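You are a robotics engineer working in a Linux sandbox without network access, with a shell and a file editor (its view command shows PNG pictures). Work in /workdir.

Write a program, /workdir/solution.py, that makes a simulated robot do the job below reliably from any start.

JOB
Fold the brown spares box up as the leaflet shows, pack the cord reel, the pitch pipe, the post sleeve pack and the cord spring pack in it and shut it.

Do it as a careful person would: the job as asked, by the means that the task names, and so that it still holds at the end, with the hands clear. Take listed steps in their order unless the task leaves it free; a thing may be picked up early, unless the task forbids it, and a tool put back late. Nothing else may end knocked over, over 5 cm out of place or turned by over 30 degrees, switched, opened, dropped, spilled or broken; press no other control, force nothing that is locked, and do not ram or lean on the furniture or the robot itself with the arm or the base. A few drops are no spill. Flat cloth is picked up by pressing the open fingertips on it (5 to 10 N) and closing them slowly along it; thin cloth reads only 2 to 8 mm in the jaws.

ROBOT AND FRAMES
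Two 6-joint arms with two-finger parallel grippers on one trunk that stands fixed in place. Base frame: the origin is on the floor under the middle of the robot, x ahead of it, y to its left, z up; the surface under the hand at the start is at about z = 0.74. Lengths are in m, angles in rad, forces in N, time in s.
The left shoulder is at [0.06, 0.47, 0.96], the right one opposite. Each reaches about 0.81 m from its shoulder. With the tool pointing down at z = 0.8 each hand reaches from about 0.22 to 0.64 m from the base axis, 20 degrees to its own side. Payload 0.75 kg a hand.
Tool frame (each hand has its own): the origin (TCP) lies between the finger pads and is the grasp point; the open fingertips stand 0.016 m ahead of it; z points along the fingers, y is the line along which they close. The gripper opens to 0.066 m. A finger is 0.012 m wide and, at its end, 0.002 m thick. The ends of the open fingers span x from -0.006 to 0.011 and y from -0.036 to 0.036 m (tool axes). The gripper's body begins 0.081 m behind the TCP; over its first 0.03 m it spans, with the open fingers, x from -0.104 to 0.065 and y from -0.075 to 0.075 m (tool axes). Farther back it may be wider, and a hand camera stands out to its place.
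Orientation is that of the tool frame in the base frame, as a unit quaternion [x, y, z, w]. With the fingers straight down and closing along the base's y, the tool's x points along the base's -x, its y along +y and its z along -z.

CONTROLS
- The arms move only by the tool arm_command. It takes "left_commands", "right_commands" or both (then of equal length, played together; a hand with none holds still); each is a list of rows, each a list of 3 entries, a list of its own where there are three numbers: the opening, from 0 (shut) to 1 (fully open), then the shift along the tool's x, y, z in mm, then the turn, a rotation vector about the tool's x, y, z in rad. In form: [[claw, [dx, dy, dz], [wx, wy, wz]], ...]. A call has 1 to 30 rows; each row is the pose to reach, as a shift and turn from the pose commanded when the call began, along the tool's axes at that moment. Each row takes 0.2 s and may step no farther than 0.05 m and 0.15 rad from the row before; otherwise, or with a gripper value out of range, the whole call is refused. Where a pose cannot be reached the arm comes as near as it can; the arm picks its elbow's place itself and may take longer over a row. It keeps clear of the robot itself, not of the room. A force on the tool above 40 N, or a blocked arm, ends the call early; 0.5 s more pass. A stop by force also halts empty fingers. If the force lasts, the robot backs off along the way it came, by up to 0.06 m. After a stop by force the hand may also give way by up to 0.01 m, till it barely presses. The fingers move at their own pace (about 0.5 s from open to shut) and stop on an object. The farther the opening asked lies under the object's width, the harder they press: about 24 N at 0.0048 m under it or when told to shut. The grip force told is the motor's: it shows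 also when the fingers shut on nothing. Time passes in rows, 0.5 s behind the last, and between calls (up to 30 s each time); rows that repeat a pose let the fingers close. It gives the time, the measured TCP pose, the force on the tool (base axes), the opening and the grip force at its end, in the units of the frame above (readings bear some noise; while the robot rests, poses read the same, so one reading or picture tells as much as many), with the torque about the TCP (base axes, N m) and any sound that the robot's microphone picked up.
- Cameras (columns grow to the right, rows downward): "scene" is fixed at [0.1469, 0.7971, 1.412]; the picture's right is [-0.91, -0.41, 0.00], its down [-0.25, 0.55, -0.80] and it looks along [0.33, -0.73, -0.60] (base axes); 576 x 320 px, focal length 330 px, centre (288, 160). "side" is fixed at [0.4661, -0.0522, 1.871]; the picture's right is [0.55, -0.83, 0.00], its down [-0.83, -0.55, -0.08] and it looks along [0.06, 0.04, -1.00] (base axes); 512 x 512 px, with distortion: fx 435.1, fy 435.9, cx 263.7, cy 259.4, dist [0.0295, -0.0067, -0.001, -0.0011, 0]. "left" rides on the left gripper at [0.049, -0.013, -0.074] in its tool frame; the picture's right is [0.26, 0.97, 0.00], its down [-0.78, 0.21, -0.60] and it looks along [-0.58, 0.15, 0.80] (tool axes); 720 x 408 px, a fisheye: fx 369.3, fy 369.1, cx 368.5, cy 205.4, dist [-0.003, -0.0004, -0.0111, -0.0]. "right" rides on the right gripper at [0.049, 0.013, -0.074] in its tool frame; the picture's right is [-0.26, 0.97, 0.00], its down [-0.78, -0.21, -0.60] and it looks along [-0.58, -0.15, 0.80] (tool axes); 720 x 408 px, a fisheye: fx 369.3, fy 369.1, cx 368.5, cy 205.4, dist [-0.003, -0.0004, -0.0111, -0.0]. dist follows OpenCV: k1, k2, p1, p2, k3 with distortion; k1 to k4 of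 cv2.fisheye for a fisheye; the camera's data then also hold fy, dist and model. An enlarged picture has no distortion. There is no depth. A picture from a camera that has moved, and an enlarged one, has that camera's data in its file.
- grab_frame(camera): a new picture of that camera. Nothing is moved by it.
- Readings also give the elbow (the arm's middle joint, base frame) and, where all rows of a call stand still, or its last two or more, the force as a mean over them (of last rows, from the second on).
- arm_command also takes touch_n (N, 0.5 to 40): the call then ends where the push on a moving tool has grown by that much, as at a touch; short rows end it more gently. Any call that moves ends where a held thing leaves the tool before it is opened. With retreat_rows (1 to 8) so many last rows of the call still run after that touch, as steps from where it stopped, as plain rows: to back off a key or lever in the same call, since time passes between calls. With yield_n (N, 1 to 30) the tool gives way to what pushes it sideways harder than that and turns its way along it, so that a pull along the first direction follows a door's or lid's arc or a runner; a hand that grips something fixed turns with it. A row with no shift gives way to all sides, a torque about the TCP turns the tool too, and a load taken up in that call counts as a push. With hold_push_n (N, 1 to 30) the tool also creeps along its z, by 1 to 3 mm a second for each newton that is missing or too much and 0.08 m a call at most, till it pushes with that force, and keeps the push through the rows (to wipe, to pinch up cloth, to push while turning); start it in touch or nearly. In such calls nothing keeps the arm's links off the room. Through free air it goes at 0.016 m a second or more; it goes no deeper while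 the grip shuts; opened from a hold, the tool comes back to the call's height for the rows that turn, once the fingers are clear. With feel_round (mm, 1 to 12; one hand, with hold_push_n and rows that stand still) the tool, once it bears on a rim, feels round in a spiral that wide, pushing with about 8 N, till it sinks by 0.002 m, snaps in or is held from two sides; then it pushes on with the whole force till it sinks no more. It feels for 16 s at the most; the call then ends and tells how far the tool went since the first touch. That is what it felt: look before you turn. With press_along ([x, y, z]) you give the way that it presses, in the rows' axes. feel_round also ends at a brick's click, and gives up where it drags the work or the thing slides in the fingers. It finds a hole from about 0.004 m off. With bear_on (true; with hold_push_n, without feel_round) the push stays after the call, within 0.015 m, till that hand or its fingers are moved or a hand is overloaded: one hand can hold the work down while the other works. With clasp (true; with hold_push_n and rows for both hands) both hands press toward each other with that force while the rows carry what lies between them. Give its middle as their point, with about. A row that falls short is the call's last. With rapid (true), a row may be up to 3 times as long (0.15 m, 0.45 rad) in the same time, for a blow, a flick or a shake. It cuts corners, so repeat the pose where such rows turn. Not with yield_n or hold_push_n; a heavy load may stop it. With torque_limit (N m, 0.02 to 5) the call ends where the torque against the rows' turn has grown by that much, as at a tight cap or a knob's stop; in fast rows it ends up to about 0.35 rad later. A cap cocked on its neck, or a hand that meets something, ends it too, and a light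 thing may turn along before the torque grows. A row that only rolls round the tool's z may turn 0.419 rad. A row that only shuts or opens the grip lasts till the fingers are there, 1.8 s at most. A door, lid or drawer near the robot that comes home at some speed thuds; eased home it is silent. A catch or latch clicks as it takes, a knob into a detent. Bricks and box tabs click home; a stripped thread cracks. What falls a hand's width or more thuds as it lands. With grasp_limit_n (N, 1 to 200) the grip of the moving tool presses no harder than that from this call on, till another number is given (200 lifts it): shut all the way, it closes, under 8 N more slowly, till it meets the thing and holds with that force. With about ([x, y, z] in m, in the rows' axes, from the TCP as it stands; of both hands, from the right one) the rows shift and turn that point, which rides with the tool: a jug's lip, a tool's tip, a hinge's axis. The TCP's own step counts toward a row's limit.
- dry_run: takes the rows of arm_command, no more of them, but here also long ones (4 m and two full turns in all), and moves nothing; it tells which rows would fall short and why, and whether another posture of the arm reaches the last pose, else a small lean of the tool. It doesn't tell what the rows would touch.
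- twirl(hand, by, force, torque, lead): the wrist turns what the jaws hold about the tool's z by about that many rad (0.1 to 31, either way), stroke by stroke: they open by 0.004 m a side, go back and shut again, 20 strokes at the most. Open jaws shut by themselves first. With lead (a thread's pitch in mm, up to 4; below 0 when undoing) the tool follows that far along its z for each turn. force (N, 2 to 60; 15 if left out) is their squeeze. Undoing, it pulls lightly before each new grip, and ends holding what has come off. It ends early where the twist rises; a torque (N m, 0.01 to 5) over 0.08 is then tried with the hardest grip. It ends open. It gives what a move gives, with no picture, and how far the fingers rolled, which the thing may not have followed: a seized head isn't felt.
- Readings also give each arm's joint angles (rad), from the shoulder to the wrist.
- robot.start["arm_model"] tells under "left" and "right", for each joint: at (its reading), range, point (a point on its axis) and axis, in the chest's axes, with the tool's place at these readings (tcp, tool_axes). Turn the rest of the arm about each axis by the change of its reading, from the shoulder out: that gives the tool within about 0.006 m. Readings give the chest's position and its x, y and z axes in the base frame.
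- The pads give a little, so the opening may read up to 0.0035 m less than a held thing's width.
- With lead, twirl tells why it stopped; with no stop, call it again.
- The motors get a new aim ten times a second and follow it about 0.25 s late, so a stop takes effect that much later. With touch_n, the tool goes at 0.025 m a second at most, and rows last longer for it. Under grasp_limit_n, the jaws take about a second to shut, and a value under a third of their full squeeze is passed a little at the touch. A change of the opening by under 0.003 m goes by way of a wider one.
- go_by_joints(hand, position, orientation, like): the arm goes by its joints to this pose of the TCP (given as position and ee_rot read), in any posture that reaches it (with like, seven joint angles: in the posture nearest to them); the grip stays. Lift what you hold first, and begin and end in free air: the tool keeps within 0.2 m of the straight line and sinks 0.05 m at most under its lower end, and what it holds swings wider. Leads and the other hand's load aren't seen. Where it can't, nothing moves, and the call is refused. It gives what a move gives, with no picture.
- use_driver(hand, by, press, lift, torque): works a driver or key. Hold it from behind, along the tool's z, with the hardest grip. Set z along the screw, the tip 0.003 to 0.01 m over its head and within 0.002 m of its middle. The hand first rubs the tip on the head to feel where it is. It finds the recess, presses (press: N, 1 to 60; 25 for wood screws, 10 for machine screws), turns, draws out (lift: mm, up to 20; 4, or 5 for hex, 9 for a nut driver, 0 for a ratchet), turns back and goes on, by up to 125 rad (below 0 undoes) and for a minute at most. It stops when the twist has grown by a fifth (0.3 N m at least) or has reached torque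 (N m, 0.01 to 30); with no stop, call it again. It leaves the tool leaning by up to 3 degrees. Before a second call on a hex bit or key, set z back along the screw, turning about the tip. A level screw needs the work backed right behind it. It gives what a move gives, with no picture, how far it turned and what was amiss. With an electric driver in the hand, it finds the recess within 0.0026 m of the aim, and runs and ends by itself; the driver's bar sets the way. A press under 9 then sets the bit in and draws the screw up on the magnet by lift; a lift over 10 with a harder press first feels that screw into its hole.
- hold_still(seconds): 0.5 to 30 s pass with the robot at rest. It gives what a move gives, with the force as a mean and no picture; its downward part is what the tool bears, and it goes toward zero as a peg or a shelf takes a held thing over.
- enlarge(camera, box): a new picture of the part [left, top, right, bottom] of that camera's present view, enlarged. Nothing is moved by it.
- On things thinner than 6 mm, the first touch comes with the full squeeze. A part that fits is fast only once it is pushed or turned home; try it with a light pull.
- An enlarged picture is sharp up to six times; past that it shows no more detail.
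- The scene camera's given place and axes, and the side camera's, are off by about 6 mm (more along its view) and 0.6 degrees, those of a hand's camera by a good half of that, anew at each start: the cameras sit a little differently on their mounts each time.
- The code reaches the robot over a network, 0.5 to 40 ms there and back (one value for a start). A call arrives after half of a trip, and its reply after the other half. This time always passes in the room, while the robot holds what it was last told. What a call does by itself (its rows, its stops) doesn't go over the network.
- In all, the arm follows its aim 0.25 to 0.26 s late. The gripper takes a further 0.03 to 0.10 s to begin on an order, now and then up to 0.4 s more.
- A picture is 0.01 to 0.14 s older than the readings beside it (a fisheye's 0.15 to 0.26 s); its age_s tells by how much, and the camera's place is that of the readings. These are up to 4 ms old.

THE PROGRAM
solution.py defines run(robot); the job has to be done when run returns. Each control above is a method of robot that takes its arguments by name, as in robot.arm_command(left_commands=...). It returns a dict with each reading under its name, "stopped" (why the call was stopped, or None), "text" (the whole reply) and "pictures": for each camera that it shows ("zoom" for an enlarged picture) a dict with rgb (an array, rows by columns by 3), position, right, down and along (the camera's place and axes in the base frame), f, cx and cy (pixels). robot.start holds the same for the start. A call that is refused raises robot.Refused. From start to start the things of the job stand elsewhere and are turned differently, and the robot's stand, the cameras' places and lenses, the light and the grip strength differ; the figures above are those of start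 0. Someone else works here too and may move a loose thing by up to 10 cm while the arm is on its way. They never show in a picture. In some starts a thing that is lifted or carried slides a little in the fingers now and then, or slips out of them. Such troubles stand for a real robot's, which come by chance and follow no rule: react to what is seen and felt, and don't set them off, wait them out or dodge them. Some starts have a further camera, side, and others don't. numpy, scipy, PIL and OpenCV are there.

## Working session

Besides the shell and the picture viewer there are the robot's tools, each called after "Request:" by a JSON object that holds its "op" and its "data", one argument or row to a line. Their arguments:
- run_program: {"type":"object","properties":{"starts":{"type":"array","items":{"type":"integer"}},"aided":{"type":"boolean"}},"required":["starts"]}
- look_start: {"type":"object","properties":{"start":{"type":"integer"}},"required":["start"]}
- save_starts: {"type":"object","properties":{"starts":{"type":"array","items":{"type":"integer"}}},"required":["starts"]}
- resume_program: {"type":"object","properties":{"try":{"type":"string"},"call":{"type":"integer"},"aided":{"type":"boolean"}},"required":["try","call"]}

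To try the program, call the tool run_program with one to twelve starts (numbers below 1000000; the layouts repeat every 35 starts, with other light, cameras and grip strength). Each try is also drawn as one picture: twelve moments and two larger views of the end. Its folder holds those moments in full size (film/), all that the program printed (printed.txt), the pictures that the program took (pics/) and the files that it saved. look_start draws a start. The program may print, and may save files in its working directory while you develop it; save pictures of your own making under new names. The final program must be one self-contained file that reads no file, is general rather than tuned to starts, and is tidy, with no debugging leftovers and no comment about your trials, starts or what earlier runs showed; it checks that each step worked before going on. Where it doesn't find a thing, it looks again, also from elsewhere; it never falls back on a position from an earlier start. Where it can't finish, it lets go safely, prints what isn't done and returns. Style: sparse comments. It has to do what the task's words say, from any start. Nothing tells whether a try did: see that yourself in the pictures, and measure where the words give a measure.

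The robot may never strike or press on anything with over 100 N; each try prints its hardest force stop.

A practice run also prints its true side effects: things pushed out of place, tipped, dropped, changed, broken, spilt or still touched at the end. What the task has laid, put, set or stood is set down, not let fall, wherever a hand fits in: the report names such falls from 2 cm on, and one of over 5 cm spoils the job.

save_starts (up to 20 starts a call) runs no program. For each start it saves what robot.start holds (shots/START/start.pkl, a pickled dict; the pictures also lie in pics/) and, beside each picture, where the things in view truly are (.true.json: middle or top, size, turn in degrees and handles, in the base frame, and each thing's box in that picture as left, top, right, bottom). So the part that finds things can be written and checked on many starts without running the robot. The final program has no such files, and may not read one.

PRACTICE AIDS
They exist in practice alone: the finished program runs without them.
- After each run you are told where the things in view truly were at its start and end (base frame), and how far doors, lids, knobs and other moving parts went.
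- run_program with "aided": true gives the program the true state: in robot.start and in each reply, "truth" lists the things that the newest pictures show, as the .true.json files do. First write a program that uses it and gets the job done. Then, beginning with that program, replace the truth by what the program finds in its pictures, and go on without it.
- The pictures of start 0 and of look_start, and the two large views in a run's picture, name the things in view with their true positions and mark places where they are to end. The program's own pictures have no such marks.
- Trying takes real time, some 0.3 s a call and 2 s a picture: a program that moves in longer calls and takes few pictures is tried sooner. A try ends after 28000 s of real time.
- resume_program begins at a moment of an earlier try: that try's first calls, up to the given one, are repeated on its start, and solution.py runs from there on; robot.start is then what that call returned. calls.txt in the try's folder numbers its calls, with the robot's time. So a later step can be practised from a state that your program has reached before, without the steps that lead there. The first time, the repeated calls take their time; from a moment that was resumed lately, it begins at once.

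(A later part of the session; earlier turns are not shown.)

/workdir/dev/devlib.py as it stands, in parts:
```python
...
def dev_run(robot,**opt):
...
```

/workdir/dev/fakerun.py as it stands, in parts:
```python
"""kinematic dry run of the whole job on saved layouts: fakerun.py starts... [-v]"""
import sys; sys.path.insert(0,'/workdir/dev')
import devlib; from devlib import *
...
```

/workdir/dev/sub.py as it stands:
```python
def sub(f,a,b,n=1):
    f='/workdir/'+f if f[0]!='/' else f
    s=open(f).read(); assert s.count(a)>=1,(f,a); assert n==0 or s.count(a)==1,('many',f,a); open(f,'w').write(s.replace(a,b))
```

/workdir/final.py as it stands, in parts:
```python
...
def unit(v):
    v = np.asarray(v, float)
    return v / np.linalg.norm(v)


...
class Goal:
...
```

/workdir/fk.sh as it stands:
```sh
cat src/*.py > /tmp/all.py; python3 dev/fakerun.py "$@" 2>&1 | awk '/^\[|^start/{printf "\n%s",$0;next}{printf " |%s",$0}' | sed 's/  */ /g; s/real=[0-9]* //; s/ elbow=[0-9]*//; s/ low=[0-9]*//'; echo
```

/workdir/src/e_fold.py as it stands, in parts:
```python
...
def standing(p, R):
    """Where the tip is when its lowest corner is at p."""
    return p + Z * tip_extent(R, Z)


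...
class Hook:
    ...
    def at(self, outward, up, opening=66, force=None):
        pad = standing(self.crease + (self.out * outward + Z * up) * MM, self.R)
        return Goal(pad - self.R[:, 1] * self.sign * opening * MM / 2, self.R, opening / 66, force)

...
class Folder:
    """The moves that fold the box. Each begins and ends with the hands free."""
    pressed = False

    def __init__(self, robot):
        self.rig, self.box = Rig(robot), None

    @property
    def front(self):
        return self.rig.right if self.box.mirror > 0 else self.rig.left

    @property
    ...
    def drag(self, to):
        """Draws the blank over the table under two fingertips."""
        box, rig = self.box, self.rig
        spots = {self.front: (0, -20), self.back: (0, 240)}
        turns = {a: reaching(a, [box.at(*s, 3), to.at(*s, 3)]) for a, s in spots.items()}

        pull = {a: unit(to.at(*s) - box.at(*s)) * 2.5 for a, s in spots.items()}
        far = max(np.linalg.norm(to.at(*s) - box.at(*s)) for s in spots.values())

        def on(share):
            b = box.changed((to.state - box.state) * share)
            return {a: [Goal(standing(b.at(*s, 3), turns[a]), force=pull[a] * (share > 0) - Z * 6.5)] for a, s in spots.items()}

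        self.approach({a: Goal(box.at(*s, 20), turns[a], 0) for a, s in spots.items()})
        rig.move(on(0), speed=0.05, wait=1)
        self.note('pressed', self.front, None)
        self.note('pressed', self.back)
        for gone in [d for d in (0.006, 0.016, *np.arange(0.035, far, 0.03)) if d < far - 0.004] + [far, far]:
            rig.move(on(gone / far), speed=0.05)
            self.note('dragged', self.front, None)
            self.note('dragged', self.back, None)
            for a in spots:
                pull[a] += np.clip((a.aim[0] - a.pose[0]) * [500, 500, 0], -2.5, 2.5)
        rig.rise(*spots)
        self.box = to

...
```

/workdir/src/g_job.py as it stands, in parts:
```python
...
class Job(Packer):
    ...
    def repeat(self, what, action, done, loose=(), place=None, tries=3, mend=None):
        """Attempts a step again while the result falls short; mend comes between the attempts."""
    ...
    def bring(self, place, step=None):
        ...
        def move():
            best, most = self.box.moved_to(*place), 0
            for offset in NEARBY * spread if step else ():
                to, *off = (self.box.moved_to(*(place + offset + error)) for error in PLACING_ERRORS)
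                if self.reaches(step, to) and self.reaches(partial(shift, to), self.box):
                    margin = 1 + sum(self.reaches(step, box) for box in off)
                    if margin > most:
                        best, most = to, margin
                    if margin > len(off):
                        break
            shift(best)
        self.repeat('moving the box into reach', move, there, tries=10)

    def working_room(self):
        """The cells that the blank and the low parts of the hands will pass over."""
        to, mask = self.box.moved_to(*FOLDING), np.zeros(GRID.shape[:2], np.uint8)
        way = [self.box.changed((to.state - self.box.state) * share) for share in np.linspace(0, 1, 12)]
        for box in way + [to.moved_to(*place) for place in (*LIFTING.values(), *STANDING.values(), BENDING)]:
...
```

```bash
cd /workdir; sed -n 17,104p runs/095_start63/log.txt | cut -c1-150; for d in runs/095_start*; do echo $d $(grep -c "moving the box" $d/log.txt); done
```

```text
    [67] width 50.5 
    [71] width 50.5 
[74] t=116 real=312 moving the box into reach
    [82] near: misfit 0.000 shift [0.4 -0.1 0.0] 185
    [83] pressed: p [-1.0 -21.0 3.0] err [-1.5 -0.9 -1.1] F [-7.0 -2.0 12.0] w 0.0 N 15 
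    [83] pressed: p [-0.0 241.0 4.0] err [-0.4 0.6 0.1] F [-2.0 5.0 14.0] w 0.0 N 15 
    [84] dragged: p [-3.0 -19.0 3.0] err [-0.6 -1.1 -1.0] F [13.0 1.0 -2.0] w 0.0 N 15 
    [84] dragged: p [2.0 241.0 4.0] err [-4.1 -1.1 0.3] F [-4.0 -6.0 8.0] w 0.0 N 15 
    [85] dragged: p [-8.0 -12.0 3.0] err [-1.7 1.2 -0.8] F [14.0 0.0 1.0] w 0.0 N 15 
    [85] dragged: p [19.0 246.0 4.0] err [1.6 0.6 0.4] F [-1.0 -8.0 3.0] w 0.0 N 15 
    [86] dragged: p [-13.0 -5.0 3.0] err [-0.3 -0.3 -0.8] F [13.0 0.0 1.0] w 0.0 N 15 
    [86] dragged: p [40.0 252.0 4.0] err [2.4 2.0 0.3] F [-1.0 -0.0 1.0] w 0.0 N 15 
    [87] dragged: p [-24.0 8.0 4.0] err [0.3 -0.6 -0.2] F [14.0 1.0 0.0] w 0.0 N 15 
    [87] dragged: p [64.0 250.0 4.0] err [-3.5 -1.1 -0.1] F [-7.0 7.0 10.0] w 0.0 N 15 
    [88] dragged: p [-36.0 23.0 4.0] err [-0.7 0.8 -0.5] F [13.0 2.0 -0.0] w 0.0 N 15 
    [88] dragged: p [95.0 247.0 4.0] err [-0.9 0.2 -0.3] F [-8.0 9.0 12.0] w 0.0 N 15 
    [89] dragged: p [-39.0 26.0 4.0] err [-0.6 0.4 -0.5] F [13.0 3.0 0.0] w 0.0 N 15 
    [89] dragged: p [103.0 244.0 4.0] err [0.9 0.3 -0.2] F [-10.0 8.0 10.0] w 0.0 N 15 
    [90] dragged: p [-39.0 26.0 3.0] err [-0.8 0.6 -0.6] F [11.0 3.0 0.0] w 0.0 N 15 
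    [90] dragged: p [104.0 244.0 4.0] err [1.1 0.2 -0.2] F [-7.0 7.0 10.0] w 0.0 N 15 
  [95] t=138 fit [447.0 36.4 164.5] err [-3.0 -3.6 -0.4]  n=638/648 mis=0.001
[95] t=138 real=356 moving the box into reach
    [103] near: misfit 0.000 shift [-0.9 0.3 0.0] 128
    [104] pressed: p [1.0 -21.0 3.0] err [0.7 -0.8 -1.1] F [1.0 0.0 14.0] w 0.0 N 16 
    [104] pressed: p [-4.0 243.0 3.0] err [-3.6 3.1 -0.6] F [-4.0 3.0 18.0] w 0.0 N 16 
    [105] dragged: p [-5.0 -21.0 3.0] err [0.4 -3.0 -0.8] F [13.0 4.0 -0.0] w 0.0 N 16 
    [105] dragged: p [1.0 242.0 4.0] err [-4.3 -0.8 -0.5] F [-11.0 10.0 16.0] w 0.0 N 15 
    [106] dragged: p [-17.0 -12.0 3.0] err [-2.8 0.8 -0.8] F [12.0 4.0 3.0] w 0.0 N 16 
    [106] dragged: p [14.0 245.0 4.0] err [-0.7 -0.3 -0.2] F [-9.0 4.0 12.0] w 0.0 N 16 
    [107] dragged: p [-32.0 -5.0 4.0] err [-0.8 0.1 -0.4] F [11.0 4.0 1.0] w 0.0 N 16 
    [107] dragged: p [33.0 247.0 4.0] err [1.5 -0.4 -0.2] F [-10.0 6.0 9.0] w 0.0 N 16 
    [108] dragged: p [-38.0 -2.0 4.0] err [-0.2 -0.8 -0.4] F [11.0 5.0 0.0] w 0.0 N 16 
    [108] dragged: p [38.0 247.0 4.0] err [-0.0 -0.3 -0.5] F [-11.0 6.0 12.0] w 0.0 N 16 
    [109] dragged: p [-39.0 -1.0 3.0] err [-1.0 0.2 -0.5] F [5.0 -0.0 3.0] w 0.0 N 16 
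    [109] dragged: p [38.0 247.0 4.0] err [0.2 -0.3 -0.5] F [-10.0 5.0 12.0] w 0.0 N 16 
  [114] t=159 fit [442.0 32.3 172.9] err [-3.0 -2.7 -0.4]  n=649/657 mis=0.001
[114] t=159 real=393 moving the box into reach
    [120] near: misfit 0.000 shift [-0.6 0.5 0.0] 116
    [121] pressed: p [-1.0 -22.0 3.0] err [-0.7 -1.6 -1.1] F [-1.0 -2.0 11.0] w 0.0 N 16 
    [121] pressed: p [-2.0 244.0 3.0] err [-2.3 3.5 -0.6] F [0.0 0.0 19.0] w 0.0 N 15 
    [122] dragged: p [-7.0 -22.0 3.0] err [-1.5 -3.0 -0.8] F [13.0 7.0 2.0] w 0.0 N 16 
    [122] dragged: p [-2.0 244.0 3.0] err [-3.2 2.2 -0.6] F [-3.0 -5.0 19.0] w 0.0 N 15 
    [123] dragged: p [-16.0 -18.0 3.0] err [-0.2 -2.0 -0.7] F [11.0 4.0 1.0] w 0.0 N 15 
    [123] dragged: p [-1.0 244.0 4.0] err [-3.7 0.5 -0.5] F [-7.0 -1.0 12.0] w 0.0 N 15 
    [124] dragged: p [-35.0 -11.0 4.0] err [-2.1 0.4 -0.5] F [11.0 6.0 1.0] w 0.0 N 16 
    [124] dragged: p [6.0 247.0 4.0] err [0.7 1.7 -0.3] F [-10.0 4.0 12.0] w 0.0 N 16 
    [125] dragged: p [-36.0 -11.0 3.0] err [-2.7 0.7 -0.5] F [7.0 7.0 0.0] w 0.0 N 15 
    [125] dragged: p [7.0 247.0 4.0] err [1.1 1.6 -0.4] F [-10.0 5.0 11.0] w 0.0 N 16 
  [130] t=176 fit [438.1 29.1 175.6] err [-2.9 -2.9 -0.6]  n=646/653 mis=0.001
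[130] t=176 real=426 moving the box into reach
    [138] near: misfit 0.000 shift [-0.9 0.1 -0.0] 114
    [139] pressed: p [-2.0 -24.0 3.0] err [-2.2 -3.6 -1.1] F [0.0 -0.0 19.0] w 0.0 N 16 
    [139] pressed: p [-1.0 241.0 4.0] err [-0.5 0.7 -0.5] F [0.0 0.0 12.0] w 0.0 N 16 
    [140] dragged: p [-7.0 -23.0 3.0] err [-0.9 -3.6 -0.6] F [12.0 6.0 1.0] w 0.0 N 15 
    [140] dragged: p [-1.0 241.0 4.0] err [-0.6 0.2 -0.3] F [8.0 -6.0 8.0] w 0.0 N 16 
    [141] dragged: p [-18.0 -19.0 4.0] err [-2.1 -0.9 -0.4] F [10.0 5.0 3.0] w 0.0 N 16 
    [141] dragged: p [-4.0 243.0 4.0] err [-2.8 2.0 -0.2] F [7.0 -6.0 3.0] w 0.0 N 16 
    [142] dragged: p [-29.0 -17.0 4.0] err [-0.4 -0.5 -0.3] F [10.0 6.0 1.0] w 0.0 N 16 
    [142] dragged: p [-4.0 243.0 4.0] err [-2.0 1.6 -0.3] F [5.0 -5.0 3.0] w 0.0 N 16 
    [143] dragged: p [-30.0 -17.0 3.0] err [-1.2 -0.0 -0.7] F [12.0 7.0 0.0] w 0.0 N 15 
    [143] dragged: p [-4.0 243.0 4.0] err [-1.9 1.6 -0.2] F [4.0 -3.0 4.0] w 0.0 N 16 
  [148] t=196 fit [431.3 27.5 176.4] err [-2.7 -2.5 -0.7]  n=635/644 mis=0.002
[148] t=196 real=461 moving the box into reach
    [156] near: misfit 0.000 shift [-1.4 0.1 0.1] 109
    [157] pressed: p [-1.0 -25.0 3.0] err [-1.3 -5.4 -1.1] F [-2.0 -2.0 16.0] w 0.0 N 16 
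    [157] pressed: p [-2.0 242.0 3.0] err [-2.1 2.0 -0.7] F [-2.0 1.0 17.0] w 0.0 N 16 
    [158] dragged: p [-5.0 -25.0 3.0] err [1.5 -5.4 -0.8] F [12.0 6.0 5.0] w 0.0 N 15 
    [158] dragged: p [-2.0 242.0 3.0] err [-2.3 1.8 -0.6] F [-9.0 4.0 18.0] w 0.0 N 16 
    [159] dragged: p [-18.0 -20.0 3.0] err [-2.2 -1.0 -0.7] F [12.0 5.0 6.0] w 0.0 N 16 
    [159] dragged: p [-1.0 242.0 4.0] err [-1.4 1.8 -0.4] F [-11.0 6.0 13.0] w 0.0 N 16 
    [160] dragged: p [-23.0 -19.0 4.0] err [-0.8 0.2 -0.3] F [11.0 6.0 3.0] w 0.0 N 16 
    [160] dragged: p [1.0 241.0 4.0] err [0.5 0.7 -0.1] F [-8.0 6.0 9.0] w 0.0 N 16 
    [161] dragged: p [-24.0 -18.0 4.0] err [-2.0 0.8 -0.1] F [11.0 8.0 3.0] w 0.0 N 15 
    [161] dragged: p [2.0 240.0 4.0] err [0.7 0.5 -0.2] F [-8.0 6.0 8.0] w 0.0 N 16 
  [166] t=215 fit [429.9 27.9 177.3] err [-3.1 -3.1 -0.6]  n=640/652 mis=0.002
[166] t=215 real=497 moving the box into reach
    [174] near: misfit 0.000 shift [-0.8 -0.8 -0.2] 114
    [175] pressed: p [0.0 -23.0 3.0] err [0.1 -2.6 -0.9] F [-8.0 -8.0 11.0] w 0.0 N 15 
    [175] pressed: p [0.0 239.0 4.0] err [0.5 -1.2 -0.5] F [-2.0 2.0 14.0] w 0.0 N 16 
    [176] dragged: p [-5.0 -23.0 3.0] err [0.7 -3.7 -0.6] F [13.0 8.0 4.0] w 0.0 N 16 
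    [176] dragged: p [0.0 239.0 4.0] err [0.6 -1.5 -0.4] F [9.0 -5.0 13.0] w 0.0 N 16 
    [177] dragged: p [-17.0 -21.0 4.0] err [-1.4 -1.2 -0.4] F [11.0 7.0 2.0] w 0.0 N 16 
    [177] dragged: p [-1.0 240.0 4.0] err [-0.2 -0.4 -0.3] F [9.0 -4.0 8.0] w 0.0 N 16 
    [178] dragged: p [-22.0 -19.0 4.0] err [-1.6 0.0 -0.4] F [11.0 6.0 2.0] w 0.0 N 16 
    [178] dragged: p [-3.0 241.0 4.0] err [-1.7 0.8 -0.5] F [9.0 -7.0 7.0] w 0.0 N 16 
    [179] dragged: p [-23.0 -19.0 4.0] err [-2.2 0.2 -0.4] F [9.0 6.0 2.0] w 0.0 N 16 
    [179] dragged: p [-3.0 241.0 4.0] err [-1.9 1.0 -0.5] F [6.0 -2.0 5.0] w 0.0 N 16 
  [184] t=234 fit [423.7 26.4 177.9] err [-3.3 -2.6 -0.5]  n=639/646 mis=0.001
runs/095_start51 2
runs/095_start52 7
runs/095_start55 6
runs/095_start56 7
runs/095_start57 8
runs/095_start58 5
runs/095_start60 7
runs/095_start61 7
runs/095_start62 6
runs/095_start63 11
runs/095_start64 6
runs/095_start65 5
```

```bash
cd /workdir; cat > /tmp/e2.py <<'E'
import sys; sys.path.insert(0,'/workdir/dev')
from sub import sub
g='/workdir/src/g_job.py'; e='/workdir/src/e_fold.py'
sub(e,"    pressed = False\n","    pressed, drag_force = False, 6.5\n")
sub(e,"unit(to.at(*s) - box.at(*s)) * 2.5 for","unit(to.at(*s) - box.at(*s)) * 0.38 * self.drag_force for")
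sub(e,"""            return {a: [Goal(standing(b.at(*s, 3), turns[a]), force=pull[a] * (share > 0) - Z * 6.5)] for a, s in spots.items()}
""","""            forces = {a: pull[a] * (share > 0) - Z * self.drag_force for a in spots}
            return {a: [Goal(standing(b.at(*s, 3), turns[a]), force=forces[a])] for a, s in spots.items()}
""")
sub(e,"""for s in spots.values()]) for a, s in spots.items()}""","""for s in spots.values()]) for a, s in spots.items()}""",0) if False else None
sub(e,"""to.at(*s, 3)]) for a, s in spots.items()}

""","""to.at(*s, 3)]) for a, s in spots.items()}
""")
sub(g,"""            shift(best)
        self.repeat('moving the box into reach', move, there, tries=10)
""","""            shift(best)

        def press_harder(_):
            self.drag_force = min(12.5, self.drag_force + 2)

        self.repeat('moving the box into reach', move, there, tries=10, mend=press_harder)
""")
E
python3 /tmp/e2.py; cat > solution.py <<'E'
import sys; sys.path.insert(0,'/workdir/dev')
from devlib import *
def run(robot):
    dev_run(robot,trust=False,pics=False,notes=True,stop='side up')
E
./fk.sh 0 | tail -1
```

```text
[395] t=839 END
```

Request:
{"op": "run_program", "data": {
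  "starts": [63,57],
  "aided": true
}}

```text
start 63: the program ran to its end; ended at 312 s after 264 calls; force stops 0; side effects: none; picture: runs/096_start63/film.png
truly, at the start (base frame, m): brown spares box middle [0.46, 0.054, 0.741], turned 149.0 degrees; cord reel middle [0.31, 0.288, 0.751], turned 38.0 degrees; brown spares box inside top [0.459, 0.053, 0.743], turned 149.0 degrees; pitch pipe middle [0.656, 0.354, 0.749], turned -20.0 degrees; post sleeve pack middle [0.551, -0.419, 0.75], turned 26.0 degrees; cord spring pack middle [0.411, -0.316, 0.749], turned -93.0 degrees; brown spares box lid middle [0.348, -0.134, 0.741], turned to 0.0 degrees (shut 90.0, open 0.0); brown spares box left lid wing middle [0.442, -0.194, 0.741], turned to 0.0 degrees (shut 90.0, open 0.0); brown spares box lid flap middle [0.295, -0.223, 0.741], turned to 0.0 degrees (shut 90.0, open 0.0); brown spares box right front ear middle [0.412, 0.213, 0.741], turned to -0.0 degrees (shut 90.0, open 0.0); brown spares box back wall middle [0.402, -0.042, 0.741], turned to -0.0 degrees (shut 90.0, open 0.0); brown spares box right side middle [0.355, 0.116, 0.741], turned to 0.0 degrees (shut 90.0, open 0.0); brown spares box left back ear middle [0.508, -0.104, 0.741], turned to 0.0 degrees (shut 90.0, open 0.0); brown spares box right lid wing middle [0.25, -0.08, 0.741], turned to 0.0 degrees (shut 90.0, open 0.0); brown spares box front wall middle [0.517, 0.151, 0.741], turned to -0.0 degrees (shut 90.0, open 0.0); brown spares box wall top middle [0.532, 0.175, 0.741], turned to -0.0 degrees (shut 90.0, open 0.0)
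truly, at the end (base frame, m): brown spares box middle [0.421, 0.05, 0.742], turned -178.0 degrees; cord reel middle [0.31, 0.288, 0.751], turned 38.0 degrees; brown spares box inside top [0.421, 0.048, 0.743], turned -178.0 degrees; pitch pipe middle [0.582, 0.375, 0.749], turned -20.0 degrees; post sleeve pack middle [0.551, -0.419, 0.75], turned 26.0 degrees; cord spring pack middle [0.45, -0.415, 0.749], turned -109.0 degrees; brown spares box wall top middle [0.415, 0.191, 0.742], turned to 0.0 degrees (shut 90.0, open 0.0); brown spares box inner wall middle [0.413, 0.219, 0.742], turned to -0.0 degrees (shut 90.0, open 0.0); brown spares box back wall middle [0.426, -0.062, 0.742], turned to -0.0 degrees (shut 90.0, open 0.0); brown spares box front wall middle [0.416, 0.162, 0.742], turned to 0.0 degrees (shut 90.0, open 0.0); brown spares box lid middle [0.43, -0.169, 0.741], turned to 0.0 degrees (shut 90.0, open 0.0); brown spares box right front ear middle [0.294, 0.157, 0.746], turned to 0.1 degrees (shut 90.0, open 0.0); brown spares box right back ear middle [0.304, -0.067, 0.746], turned to 0.5 degrees (shut 90.0, open 0.0); brown spares box right lid wing middle [0.319, -0.177, 0.742], turned to 0.4 degrees (shut 90.0, open 0.0); brown spares box left back ear middle [0.547, -0.057, 0.746], turned to 0.9 degrees (shut 90.0, open 0.0); brown spares box left lid wing middle [0.542, -0.168, 0.742], turned to 0.2 degrees (shut 90.0, open 0.0)
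truly, parts that move: brown spares box lid turns from 90 (shut) to 0 (open) degrees: 0 at the start, 0 to 0 on the way, 0 at the end; brown spares box left lid wing turns from 90 (shut) to 0 (open) degrees: 0 at the start, 0 to 0.2 on the way, 0.2 at the end; brown spares box lid flap turns from 90 (shut) to 0 (open) degrees: 0 at the start, 0 to 0.3 on the way, 0.3 at the end; brown spares box right front ear turns from 90 (shut) to 0 (open) degrees: -0 at the start, -0 to 0.1 on the way, 0.1 at the end; brown spares box back wall turns from 90 (shut) to 0 (open) degrees: -0 at the start, -0.1 to -0 on the way, -0 at the end; brown spares box right side turns from 90 (shut) to 0 (open) degrees: 0 at the start, 0 to 28.4 on the way, 10.4 at the end; brown spares box left back ear turns from 90 (shut) to 0 (open) degrees: 0 at the start, -0.1 to 1.6 on the way, 0.9 at the end; brown spares box right lid wing turns from 90 (shut) to 0 (open) degrees: 0 at the start, 0 to 0.4 on the way, 0.4 at the end
halted

start 57: the program ran to its end; ended at 390 s after 323 calls; force stops 0; side effects: none; picture: runs/096_start57/film.png
truly, at the start (base frame, m): brown spares box middle [0.433, 0.062, 0.741], turned -165.0 degrees; cord reel middle [0.448, 0.36, 0.751], turned 74.0 degrees; brown spares box inside top [0.433, 0.061, 0.743], turned -165.0 degrees; pitch pipe middle [0.582, 0.325, 0.749], turned -13.0 degrees; post sleeve pack middle [0.27, -0.233, 0.75], turned 52.0 degrees; cord spring pack middle [0.418, -0.346, 0.749], turned 79.0 degrees; brown spares box inner wall middle [0.388, 0.226, 0.741], turned to -0.0 degrees (shut 90.0, open 0.0); brown spares box wall top middle [0.395, 0.198, 0.741], turned to -0.0 degrees (shut 90.0, open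 0.0); brown spares box left front ear middle [0.521, 0.203, 0.741], turned to -0.0 degrees (shut 90.0, open 0.0); brown spares box front wall middle [0.403, 0.17, 0.741], turned to -0.0 degrees (shut 90.0, open 0.0); brown spares box right back ear middle [0.345, -0.078, 0.741], turned to 0.0 degrees (shut 90.0, open 0.0); brown spares box right front ear middle [0.285, 0.138, 0.741], turned to -0.0 degrees (shut 90.0, open 0.0); brown spares box left side middle [0.551, 0.095, 0.741], turned to 0.0 degrees (shut 90.0, open 0.0); brown spares box right lid wing middle [0.384, -0.182, 0.741], turned to 0.0 degrees (shut 90.0, open 0.0); brown spares box right side middle [0.315, 0.03, 0.741], turned to 0.0 degrees (shut 90.0, open 0.0); brown spares box back wall middle [0.463, -0.046, 0.741], turned to -0.0 degrees (shut 90.0, open 0.0)
truly, at the end (base frame, m): brown spares box middle [0.419, 0.038, 0.741], turned -177.0 degrees; cord reel middle [0.38, 0.363, 0.751], turned 72.0 degrees; brown spares box inside top [0.419, 0.036, 0.743], turned -177.0 degrees; pitch pipe middle [0.582, 0.325, 0.749], turned -13.0 degrees; post sleeve pack middle [0.286, -0.464, 0.75], turned 5.0 degrees; cord spring pack middle [0.455, -0.393, 0.749], turned 71.0 degrees; brown spares box wall top middle [0.411, 0.179, 0.742], turned to -0.0 degrees (shut 90.0, open 0.0); brown spares box inner wall middle [0.409, 0.207, 0.742], turned to -0.0 degrees (shut 90.0, open 0.0); brown spares box front wall middle [0.412, 0.15, 0.742], turned to 0.0 degrees (shut 90.0, open 0.0); brown spares box lid middle [0.432, -0.181, 0.742], turned to -0.0 degrees (shut 90.0, open 0.0); brown spares box back wall middle [0.425, -0.074, 0.742], turned to 0.0 degrees (shut 90.0, open 0.0); brown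 spares box left front ear middle [0.534, 0.157, 0.746], turned to 0.1 degrees (shut 90.0, open 0.0); brown spares box left back ear middle [0.547, -0.067, 0.746], turned to 1.0 degrees (shut 90.0, open 0.0); brown spares box left lid wing middle [0.544, -0.178, 0.742], turned to 0.1 degrees (shut 90.0, open 0.0); brown spares box right lid wing middle [0.32, -0.191, 0.742], turned to 0.3 degrees (shut 90.0, open 0.0); brown spares box right front ear middle [0.29, 0.143, 0.742], turned to 0.1 degrees (shut 90.0, open 0.0)
truly, parts that move: brown spares box inner wall turns from 90 (shut) to 0 (open) degrees: -0 at the start, -0 to -0 on the way, -0 at the end; brown spares box wall top turns from 90 (shut) to 0 (open) degrees: -0 at the start, -0 to -0 on the way, -0 at the end; brown spares box left front ear turns from 90 (shut) to 0 (open) degrees: -0 at the start, -0 to 0.1 on the way, 0.1 at the end; brown spares box front wall turns from 90 (shut) to 0 (open) degrees: -0 at the start, -0 to 0.1 on the way, 0 at the end; brown spares box right back ear turns from 90 (shut) to 0 (open) degrees: 0 at the start, 0 to 0.2 on the way, 0 at the end; brown spares box right front ear turns from 90 (shut) to 0 (open) degrees: -0 at the start, -0 to 0.1 on the way, 0.1 at the end; brown spares box left side turns from 90 (shut) to 0 (open) degrees: 0 at the start, 0 to 28.5 on the way, 10.1 at the end; brown spares box right lid wing turns from 90 (shut) to 0 (open) degrees: 0 at the start, 0 to 0.3 on the way, 0.3 at the end
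not done: lifting the near side (the finger did not find the slit)
```

```bash
cd /workdir; grep "moving the box\|fit" runs/096_start63/log.txt | cut -c1-150; echo; grep -v "dragged\|pressed" runs/096_start57/log.txt | cut -c1-170 | sed -n '1,200p'
```

```text
[72] t=99 real=159 moving the box into reach
    [80] near: misfit 0.000 shift [0.5 -0.5 -0.1] 183
  [93] t=120 fit [439.4 35.2 161.2] err [-2.6 -2.8 -0.6]  n=633/642 mis=0.001
[93] t=120 real=202 moving the box into reach
    [100] near: misfit 0.001 shift [-1.1 0.7 0.1] 131
  [111] t=139 fit [433.5 30.6 170.8] err [-2.5 -2.4 -0.7]  n=655/662 mis=0.001
[111] t=139 real=238 moving the box into reach
    [119] near: misfit 0.000 shift [-0.4 0.5 0.0] 119
  [129] t=157 fit [431.4 30.7 176.1] err [-2.6 -2.3 -0.6]  n=645/653 mis=0.001
[129] t=157 real=273 moving the box into reach
    [137] near: misfit 0.000 shift [-0.7 0.1 0.0] 114
  [147] t=176 fit [430.3 29.0 178.2] err [-2.7 -3.0 -0.6]  n=635/647 mis=0.001
[147] t=176 real=308 moving the box into reach
    [155] near: misfit 0.000 shift [-0.8 -0.1 -0.0] 115
  [165] t=195 fit [425.0 28.6 178.7] err [-3.0 -2.4 -0.5]  n=633/641 mis=0.001
[184] t=217 real=383 moving the box into reach
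    [192] near: misfit 0.000 shift [-0.3 -0.3 -0.0] 123
  [202] t=239 fit [415.1 22.7 178.5] err [-1.9 -2.3 -0.6]  n=634/640 mis=0.001
    [210] near: misfit 0.000 shift [-1.1 0.8 0.4] 136
  [224] t=265 fit [415.0 23.2 178.2] err [-2.0 -2.8 -0.5] FS=10 n=630/632 mis=0.001
    [232] near: misfit 0.001 shift [-0.2 -0.2 -0.0] 151
  [246] t=293 fit [415.8 23.6 178.4] err [-2.2 -2.4 -0.3] NS=11 n=631/634 mis=0.001
[246] t=293 real=520 moving the box into reach
    [254] near: misfit 0.000 shift [-0.7 -0.2 0.0] 118
  [264] t=312 fit [418.6 47.6 182.0] err [-2.4 -2.4 -0.5]  n=628/633 mis=0.001

  [33] cal n=3107 med=0.27 [0.431 0.069 3.424] err [-1.7 6.5 0.9]
      left [-3.0 8.0 -1.0 47.0 29.0 46.0 -0.0 2.0 4.0 -1.0 -0.0 -1.0 -1.0 3.0 4.0 2.0]
      right [25.0 6.0 -9.0 -28.0 -24.0 8.0 -1.0 -1.0 9.0 -11.0 1.0 -1.0 2.0 -6.0 -1.0 -0.0]
      scene [15.0 7.0 -5.0 -7.0 -3.0 11.0]
    [33] cord reel found (4.49) [0.442 0.365] err [-5.7 5.2 -0.0] tilt 0
    [33] pitch pipe found (5.57) [0.575 0.332] err [-7.3 7.1 0.0] tilt 0
    [33] post sleeve pack found (2.90) [0.273 -0.228] err [2.9 5.1 -0.0] tilt 0
    [33] cord spring pack found (4.91) [0.421 -0.338] err [3.3 8.0 1.0] tilt 0
[33] t=38 real=86 setting the post sleeve pack aside
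    [36] post sleeve pack found (0.53) [0.271 -0.23] err [0.7 2.8 -0.0] tilt 0
    [45] width 40.0 
    [48] width 40.0 
    [49] width 40.0 
[52] t=74 real=125 setting the cord spring pack aside
    [54] cord spring pack found (0.56) [0.422 -0.34] err [3.6 5.6 1.0] tilt 0
    [62] width 34.8 
    [64] width 34.8 
    [65] width 34.8 
[68] t=92 real=148 setting the cord reel aside
    [71] cord reel found (0.97) [0.443 0.367] err [-4.6 6.6 -0.0] tilt 0
    [77] width 48.4 
    [79] width 48.4 
    [80] width 48.4 
[83] t=111 real=176 moving the box into reach
    [88] near: misfit 0.000 shift [0.1 -0.3 0.2] 140
  [100] t=128 fit [416.6 33.2 186.5] err [-0.4 7.2 0.7]  n=583/589 mis=0.001
[100] t=128 real=211 moving the box into reach
    [107] near: misfit 0.000 shift [-0.7 0.6 0.1] 123
  [117] t=145 fit [413.5 27.2 184.3] err [-0.5 7.2 0.5]  n=583/589 mis=0.001
  [136] cal n=1940 med=0.18 [0.412 0.027 3.212] err [-1.9 6.6 0.4]
      left [-4.0 2.0 5.0 48.0 26.0 48.0 -0.0 2.0 3.0 2.0 -1.0 -1.0 -0.0 4.0 6.0 3.0]
      right [29.0 7.0 -8.0 -26.0 -26.0 15.0 -0.0 0.0 9.0 -7.0 2.0 -1.0 1.0 -5.0 -1.0 1.0]
      scene [11.0 8.0 -5.0 -6.0 -1.0 6.0]
[136] t=167 real=291 moving the box into reach
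    [144] near: misfit 0.000 shift [0.8 -1.0 -0.1] 125
  [154] t=189 fit [402.3 22.4 182.7] err [-1.7 7.4 0.6]  n=590/598 mis=0.001
[154] t=189 real=327 lifting the far side
    [162] near: misfit 0.005 shift [-1.0 0.7 -0.1] 133
    [163] down: p [129.0 109.0 5.0] err [-1.6 0.0 -1.2] F [-11.0 5.0 3.0] w 46.0 N 0 
    [164] edge: p [119.0 111.0 5.0] err [-3.1 2.0 -1.1] F [18.0 -5.0 -4.0] w 46.8 N 2 
    [165] level: p [119.0 110.0 2.0] err [-3.3 1.3 -0.7] F [13.0 -4.0 -0.0] w 46.1 N 0 
    [166] shut: p [120.0 110.0 2.0] err [-2.7 0.9 -1.0] F [-14.0 7.0 6.0] w 44.3 N 27 
    [168] rolled: p [116.0 110.0 14.0] err [-1.8 1.1 -2.3] F [10.0 -4.0 -8.0] w 44.2 N 27 
  [176] t=216 fit [402.3 22.1 181.8] err [-1.7 7.1 0.6] FS=11 n=579/586 mis=0.001
[176] t=216 real=374 moving the box into reach
    [182] near: misfit 0.000 shift [0.7 -0.1 -0.2] 113
  [192] t=233 fit [419.5 39.8 182.8] err [-2.5 7.8 0.7]  n=569/578 mis=0.001
[192] t=233 real=407 lifting the near side
    [200] near: misfit 0.002 shift [-1.8 3.1 -0.2] 123
    [201] down: p [-132.0 111.0 1.0] err [-1.3 1.6 -2.5] F [0.0 1.0 2.0] w 46.0 N 0 
    [202] edge: p [-115.0 110.0 6.0] err [6.5 1.4 1.8] F [-6.0 5.0 3.0] w 46.0 N 0 
    [203] level: p [-116.0 110.0 2.0] err [5.7 1.1 1.0] F [-5.0 7.0 5.0] w 46.2 N 1 
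    [204] shut: p [-122.0 110.0 1.0] err [0.5 1.2 0.3] F [7.0 -6.0 -3.0] w 39.3 N 0 
  [205] FAILED: the finger did not find the slit
  [218] t=264 fit [420.3 39.1 183.3] err [-1.7 7.1 0.4] NS=-0 n=568/573 mis=0.001
[218] t=264 real=457 lifting the near side
    [224] near: misfit 0.002 shift [-1.7 2.9 -0.2] 121
    [225] down: p [-130.0 110.0 2.0] err [0.3 0.8 -1.9] F [2.0 -2.0 3.0] w 46.2 N 0 
    [226] edge: p [-114.0 110.0 6.0] err [7.7 1.3 2.0] F [-6.0 7.0 1.0] w 46.2 N 0 
    [227] level: p [-117.0 111.0 2.0] err [5.4 1.6 0.9] F [-5.0 6.0 5.0] w 46.5 N 1 
    [228] shut: p [-120.0 110.0 2.0] err [2.3 1.2 0.4] F [6.0 -6.0 -3.0] w 39.4 N 0 
  [229] FAILED: the finger did not find the slit
  [242] t=294 fit [419.9 41.4 183.7] err [-2.1 7.4 0.4] NS=-1 n=564/573 mis=0.001
[242] t=294 real=503 lifting the near side
    [250] near: misfit 0.002 shift [-1.5 3.1 -0.1] 120
    [251] down: p [-131.0 111.0 2.0] err [-0.9 2.4 -2.0] F [-1.0 1.0 3.0] w 45.4 N 0 
    [252] edge: p [-113.0 110.0 8.0] err [8.8 0.7 3.6] F [-4.0 5.0 3.0] w 45.4 N 0 
    [253] level: p [-118.0 110.0 2.0] err [4.5 1.5 1.0] F [-5.0 7.0 4.0] w 45.5 N 0 
    [254] shut: p [-122.0 110.0 2.0] err [0.9 1.3 0.4] F [7.0 -7.0 -2.0] w 39.4 N 0 
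  [255] FAILED: the finger did not find the slit
  [268] t=325 fit [418.7 42.3 183.8] err [-2.3 7.3 0.4] NS=-0 n=566/573 mis=0.001
[268] t=325 real=553 lifting the near side
    [275] near: misfit 0.002 shift [-1.6 3.3 -0.2] 124
    [276] down: p [-129.0 108.0 3.0] err [1.5 -0.8 -0.6] F [2.0 -2.0 3.0] w 45.4 N 0 
    [277] edge: p [-113.0 109.0 7.0] err [9.0 0.2 2.9] F [-6.0 7.0 3.0] w 45.4 N 0 
    [278] level: p [-116.0 111.0 2.0] err [6.1 2.0 1.0] F [-5.0 5.0 5.0] w 45.5 N 1 
    [279] shut: p [-120.0 110.0 1.0] err [3.0 0.5 0.3] F [9.0 -5.0 -4.0] w 38.8 N 0 
  [280] FAILED: the finger did not find the slit
  [293] t=355 fit [418.1 43.6 183.9] err [-1.9 7.6 0.6] NS=-0 n=566/576 mis=0.001
[293] t=355 real=596 lifting the near side
    [301] near: misfit 0.006 shift [-1.9 5.8 -0.4] 83
    [302] down: p [-132.0 111.0 2.0] err [-1.7 1.5 -1.5] F [2.0 -1.0 2.0] w 45.7 N 0 
    [303] edge: p [-114.0 111.0 7.0] err [7.9 2.3 2.5] F [-5.0 5.0 2.0] w 45.7 N 0 
    [304] level: p [-116.0 111.0 2.0] err [5.8 2.4 1.0] F [-5.0 8.0 5.0] w 45.9 N 1 
    [305] shut: p [-120.0 110.0 2.0] err [2.6 1.2 0.6] F [8.0 -6.0 0.0] w 38.6 N 0 
  [306] FAILED: the finger did not find the slit
  [319] t=385 fit [416.6 45.2 183.9] err [-2.4 7.2 0.6] NS=-0 n=564/571 mis=0.001
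Traceback (most recent call last):
  File "/tmp/all.py", line 1814, in fold_tray
    self.repeat(f'lifting the {name} side', partial(self.start_side, side), lambda: self.box[name + '_side'] > 4,
    ~~~~~~~~~~~^^^^^^^^^^^^^^^^^^^^^^^^^^^^^^^^^^^^^^^^^^^^^^^^^^^^^^^^^^^^^^^^^^^^^^^^^^^^^^^^^^^^^^^^^^^^^^^^^^
  File "/tmp/all.py", line 1737, in repeat
    raise Failed(reason or 'it did not stay as it was put')
devlib.Failed: the finger did not find the slit
not done: lifting the near side (the finger did not find the slit) t=390 real=640
```

```bash
cd /workdir; grep -v "dragged\|pressed" runs/095_start57/log.txt | cut -c1-170 | sed -n '/lifting the near/,/side up/p'
```

```text
[236] t=304 real=610 lifting the near side
    [242] near: misfit 0.002 shift [-1.7 2.6 -0.2] 125
    [243] down: p [-131.0 111.0 2.0] err [-0.4 1.8 -1.7] F [2.0 -2.0 3.0] w 46.0 N 0 
    [244] edge: p [-113.0 111.0 5.0] err [8.6 2.1 1.3] F [-6.0 6.0 2.0] w 46.0 N 0 
    [245] level: p [-115.0 111.0 2.0] err [7.3 1.6 1.0] F [-4.0 6.0 6.0] w 46.2 N 0 
    [246] shut: p [-120.0 110.0 2.0] err [2.7 0.5 0.6] F [8.0 -5.0 -2.0] w 39.0 N 0 
  [247] FAILED: the finger did not find the slit
  [260] t=335 fit [420.0 40.8 184.2] err [-2.0 8.8 0.4] NS=-0 n=569/574 mis=0.001
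[260] t=335 real=646 lifting the near side
    [268] near: misfit 0.003 shift [-1.9 3.3 -0.2] 120
    [269] down: p [-129.0 109.0 3.0] err [0.9 0.2 -1.0] F [0.0 1.0 2.0] w 46.0 N 0 
    [270] edge: p [-118.0 109.0 4.0] err [3.7 0.2 -0.1] F [-8.0 4.0 2.0] w 46.5 N 2 
    [271] level: p [-118.0 111.0 -1.0] err [3.6 1.9 -1.6] F [-6.0 6.0 4.0] w 46.0 N 0 
    [272] shut: p [-120.0 111.0 -0.0] err [2.5 1.7 -1.6] F [9.0 -9.0 -7.0] w 44.4 N 26 
    [274] rolled: p [-117.0 111.0 13.0] err [2.2 1.6 -0.8] F [-8.0 8.0 2.0] w 44.3 N 26 
   >> 275 stopped in row 4 (right hand): the held thing left the tool; the commanded pose is now the measured one
  [283] t=367 fit [419.8 39.7 184.2] err [-2.2 8.7 0.4] NS=10 n=560/571 mis=0.001
[283] t=367 real=690 folding the far side up
```

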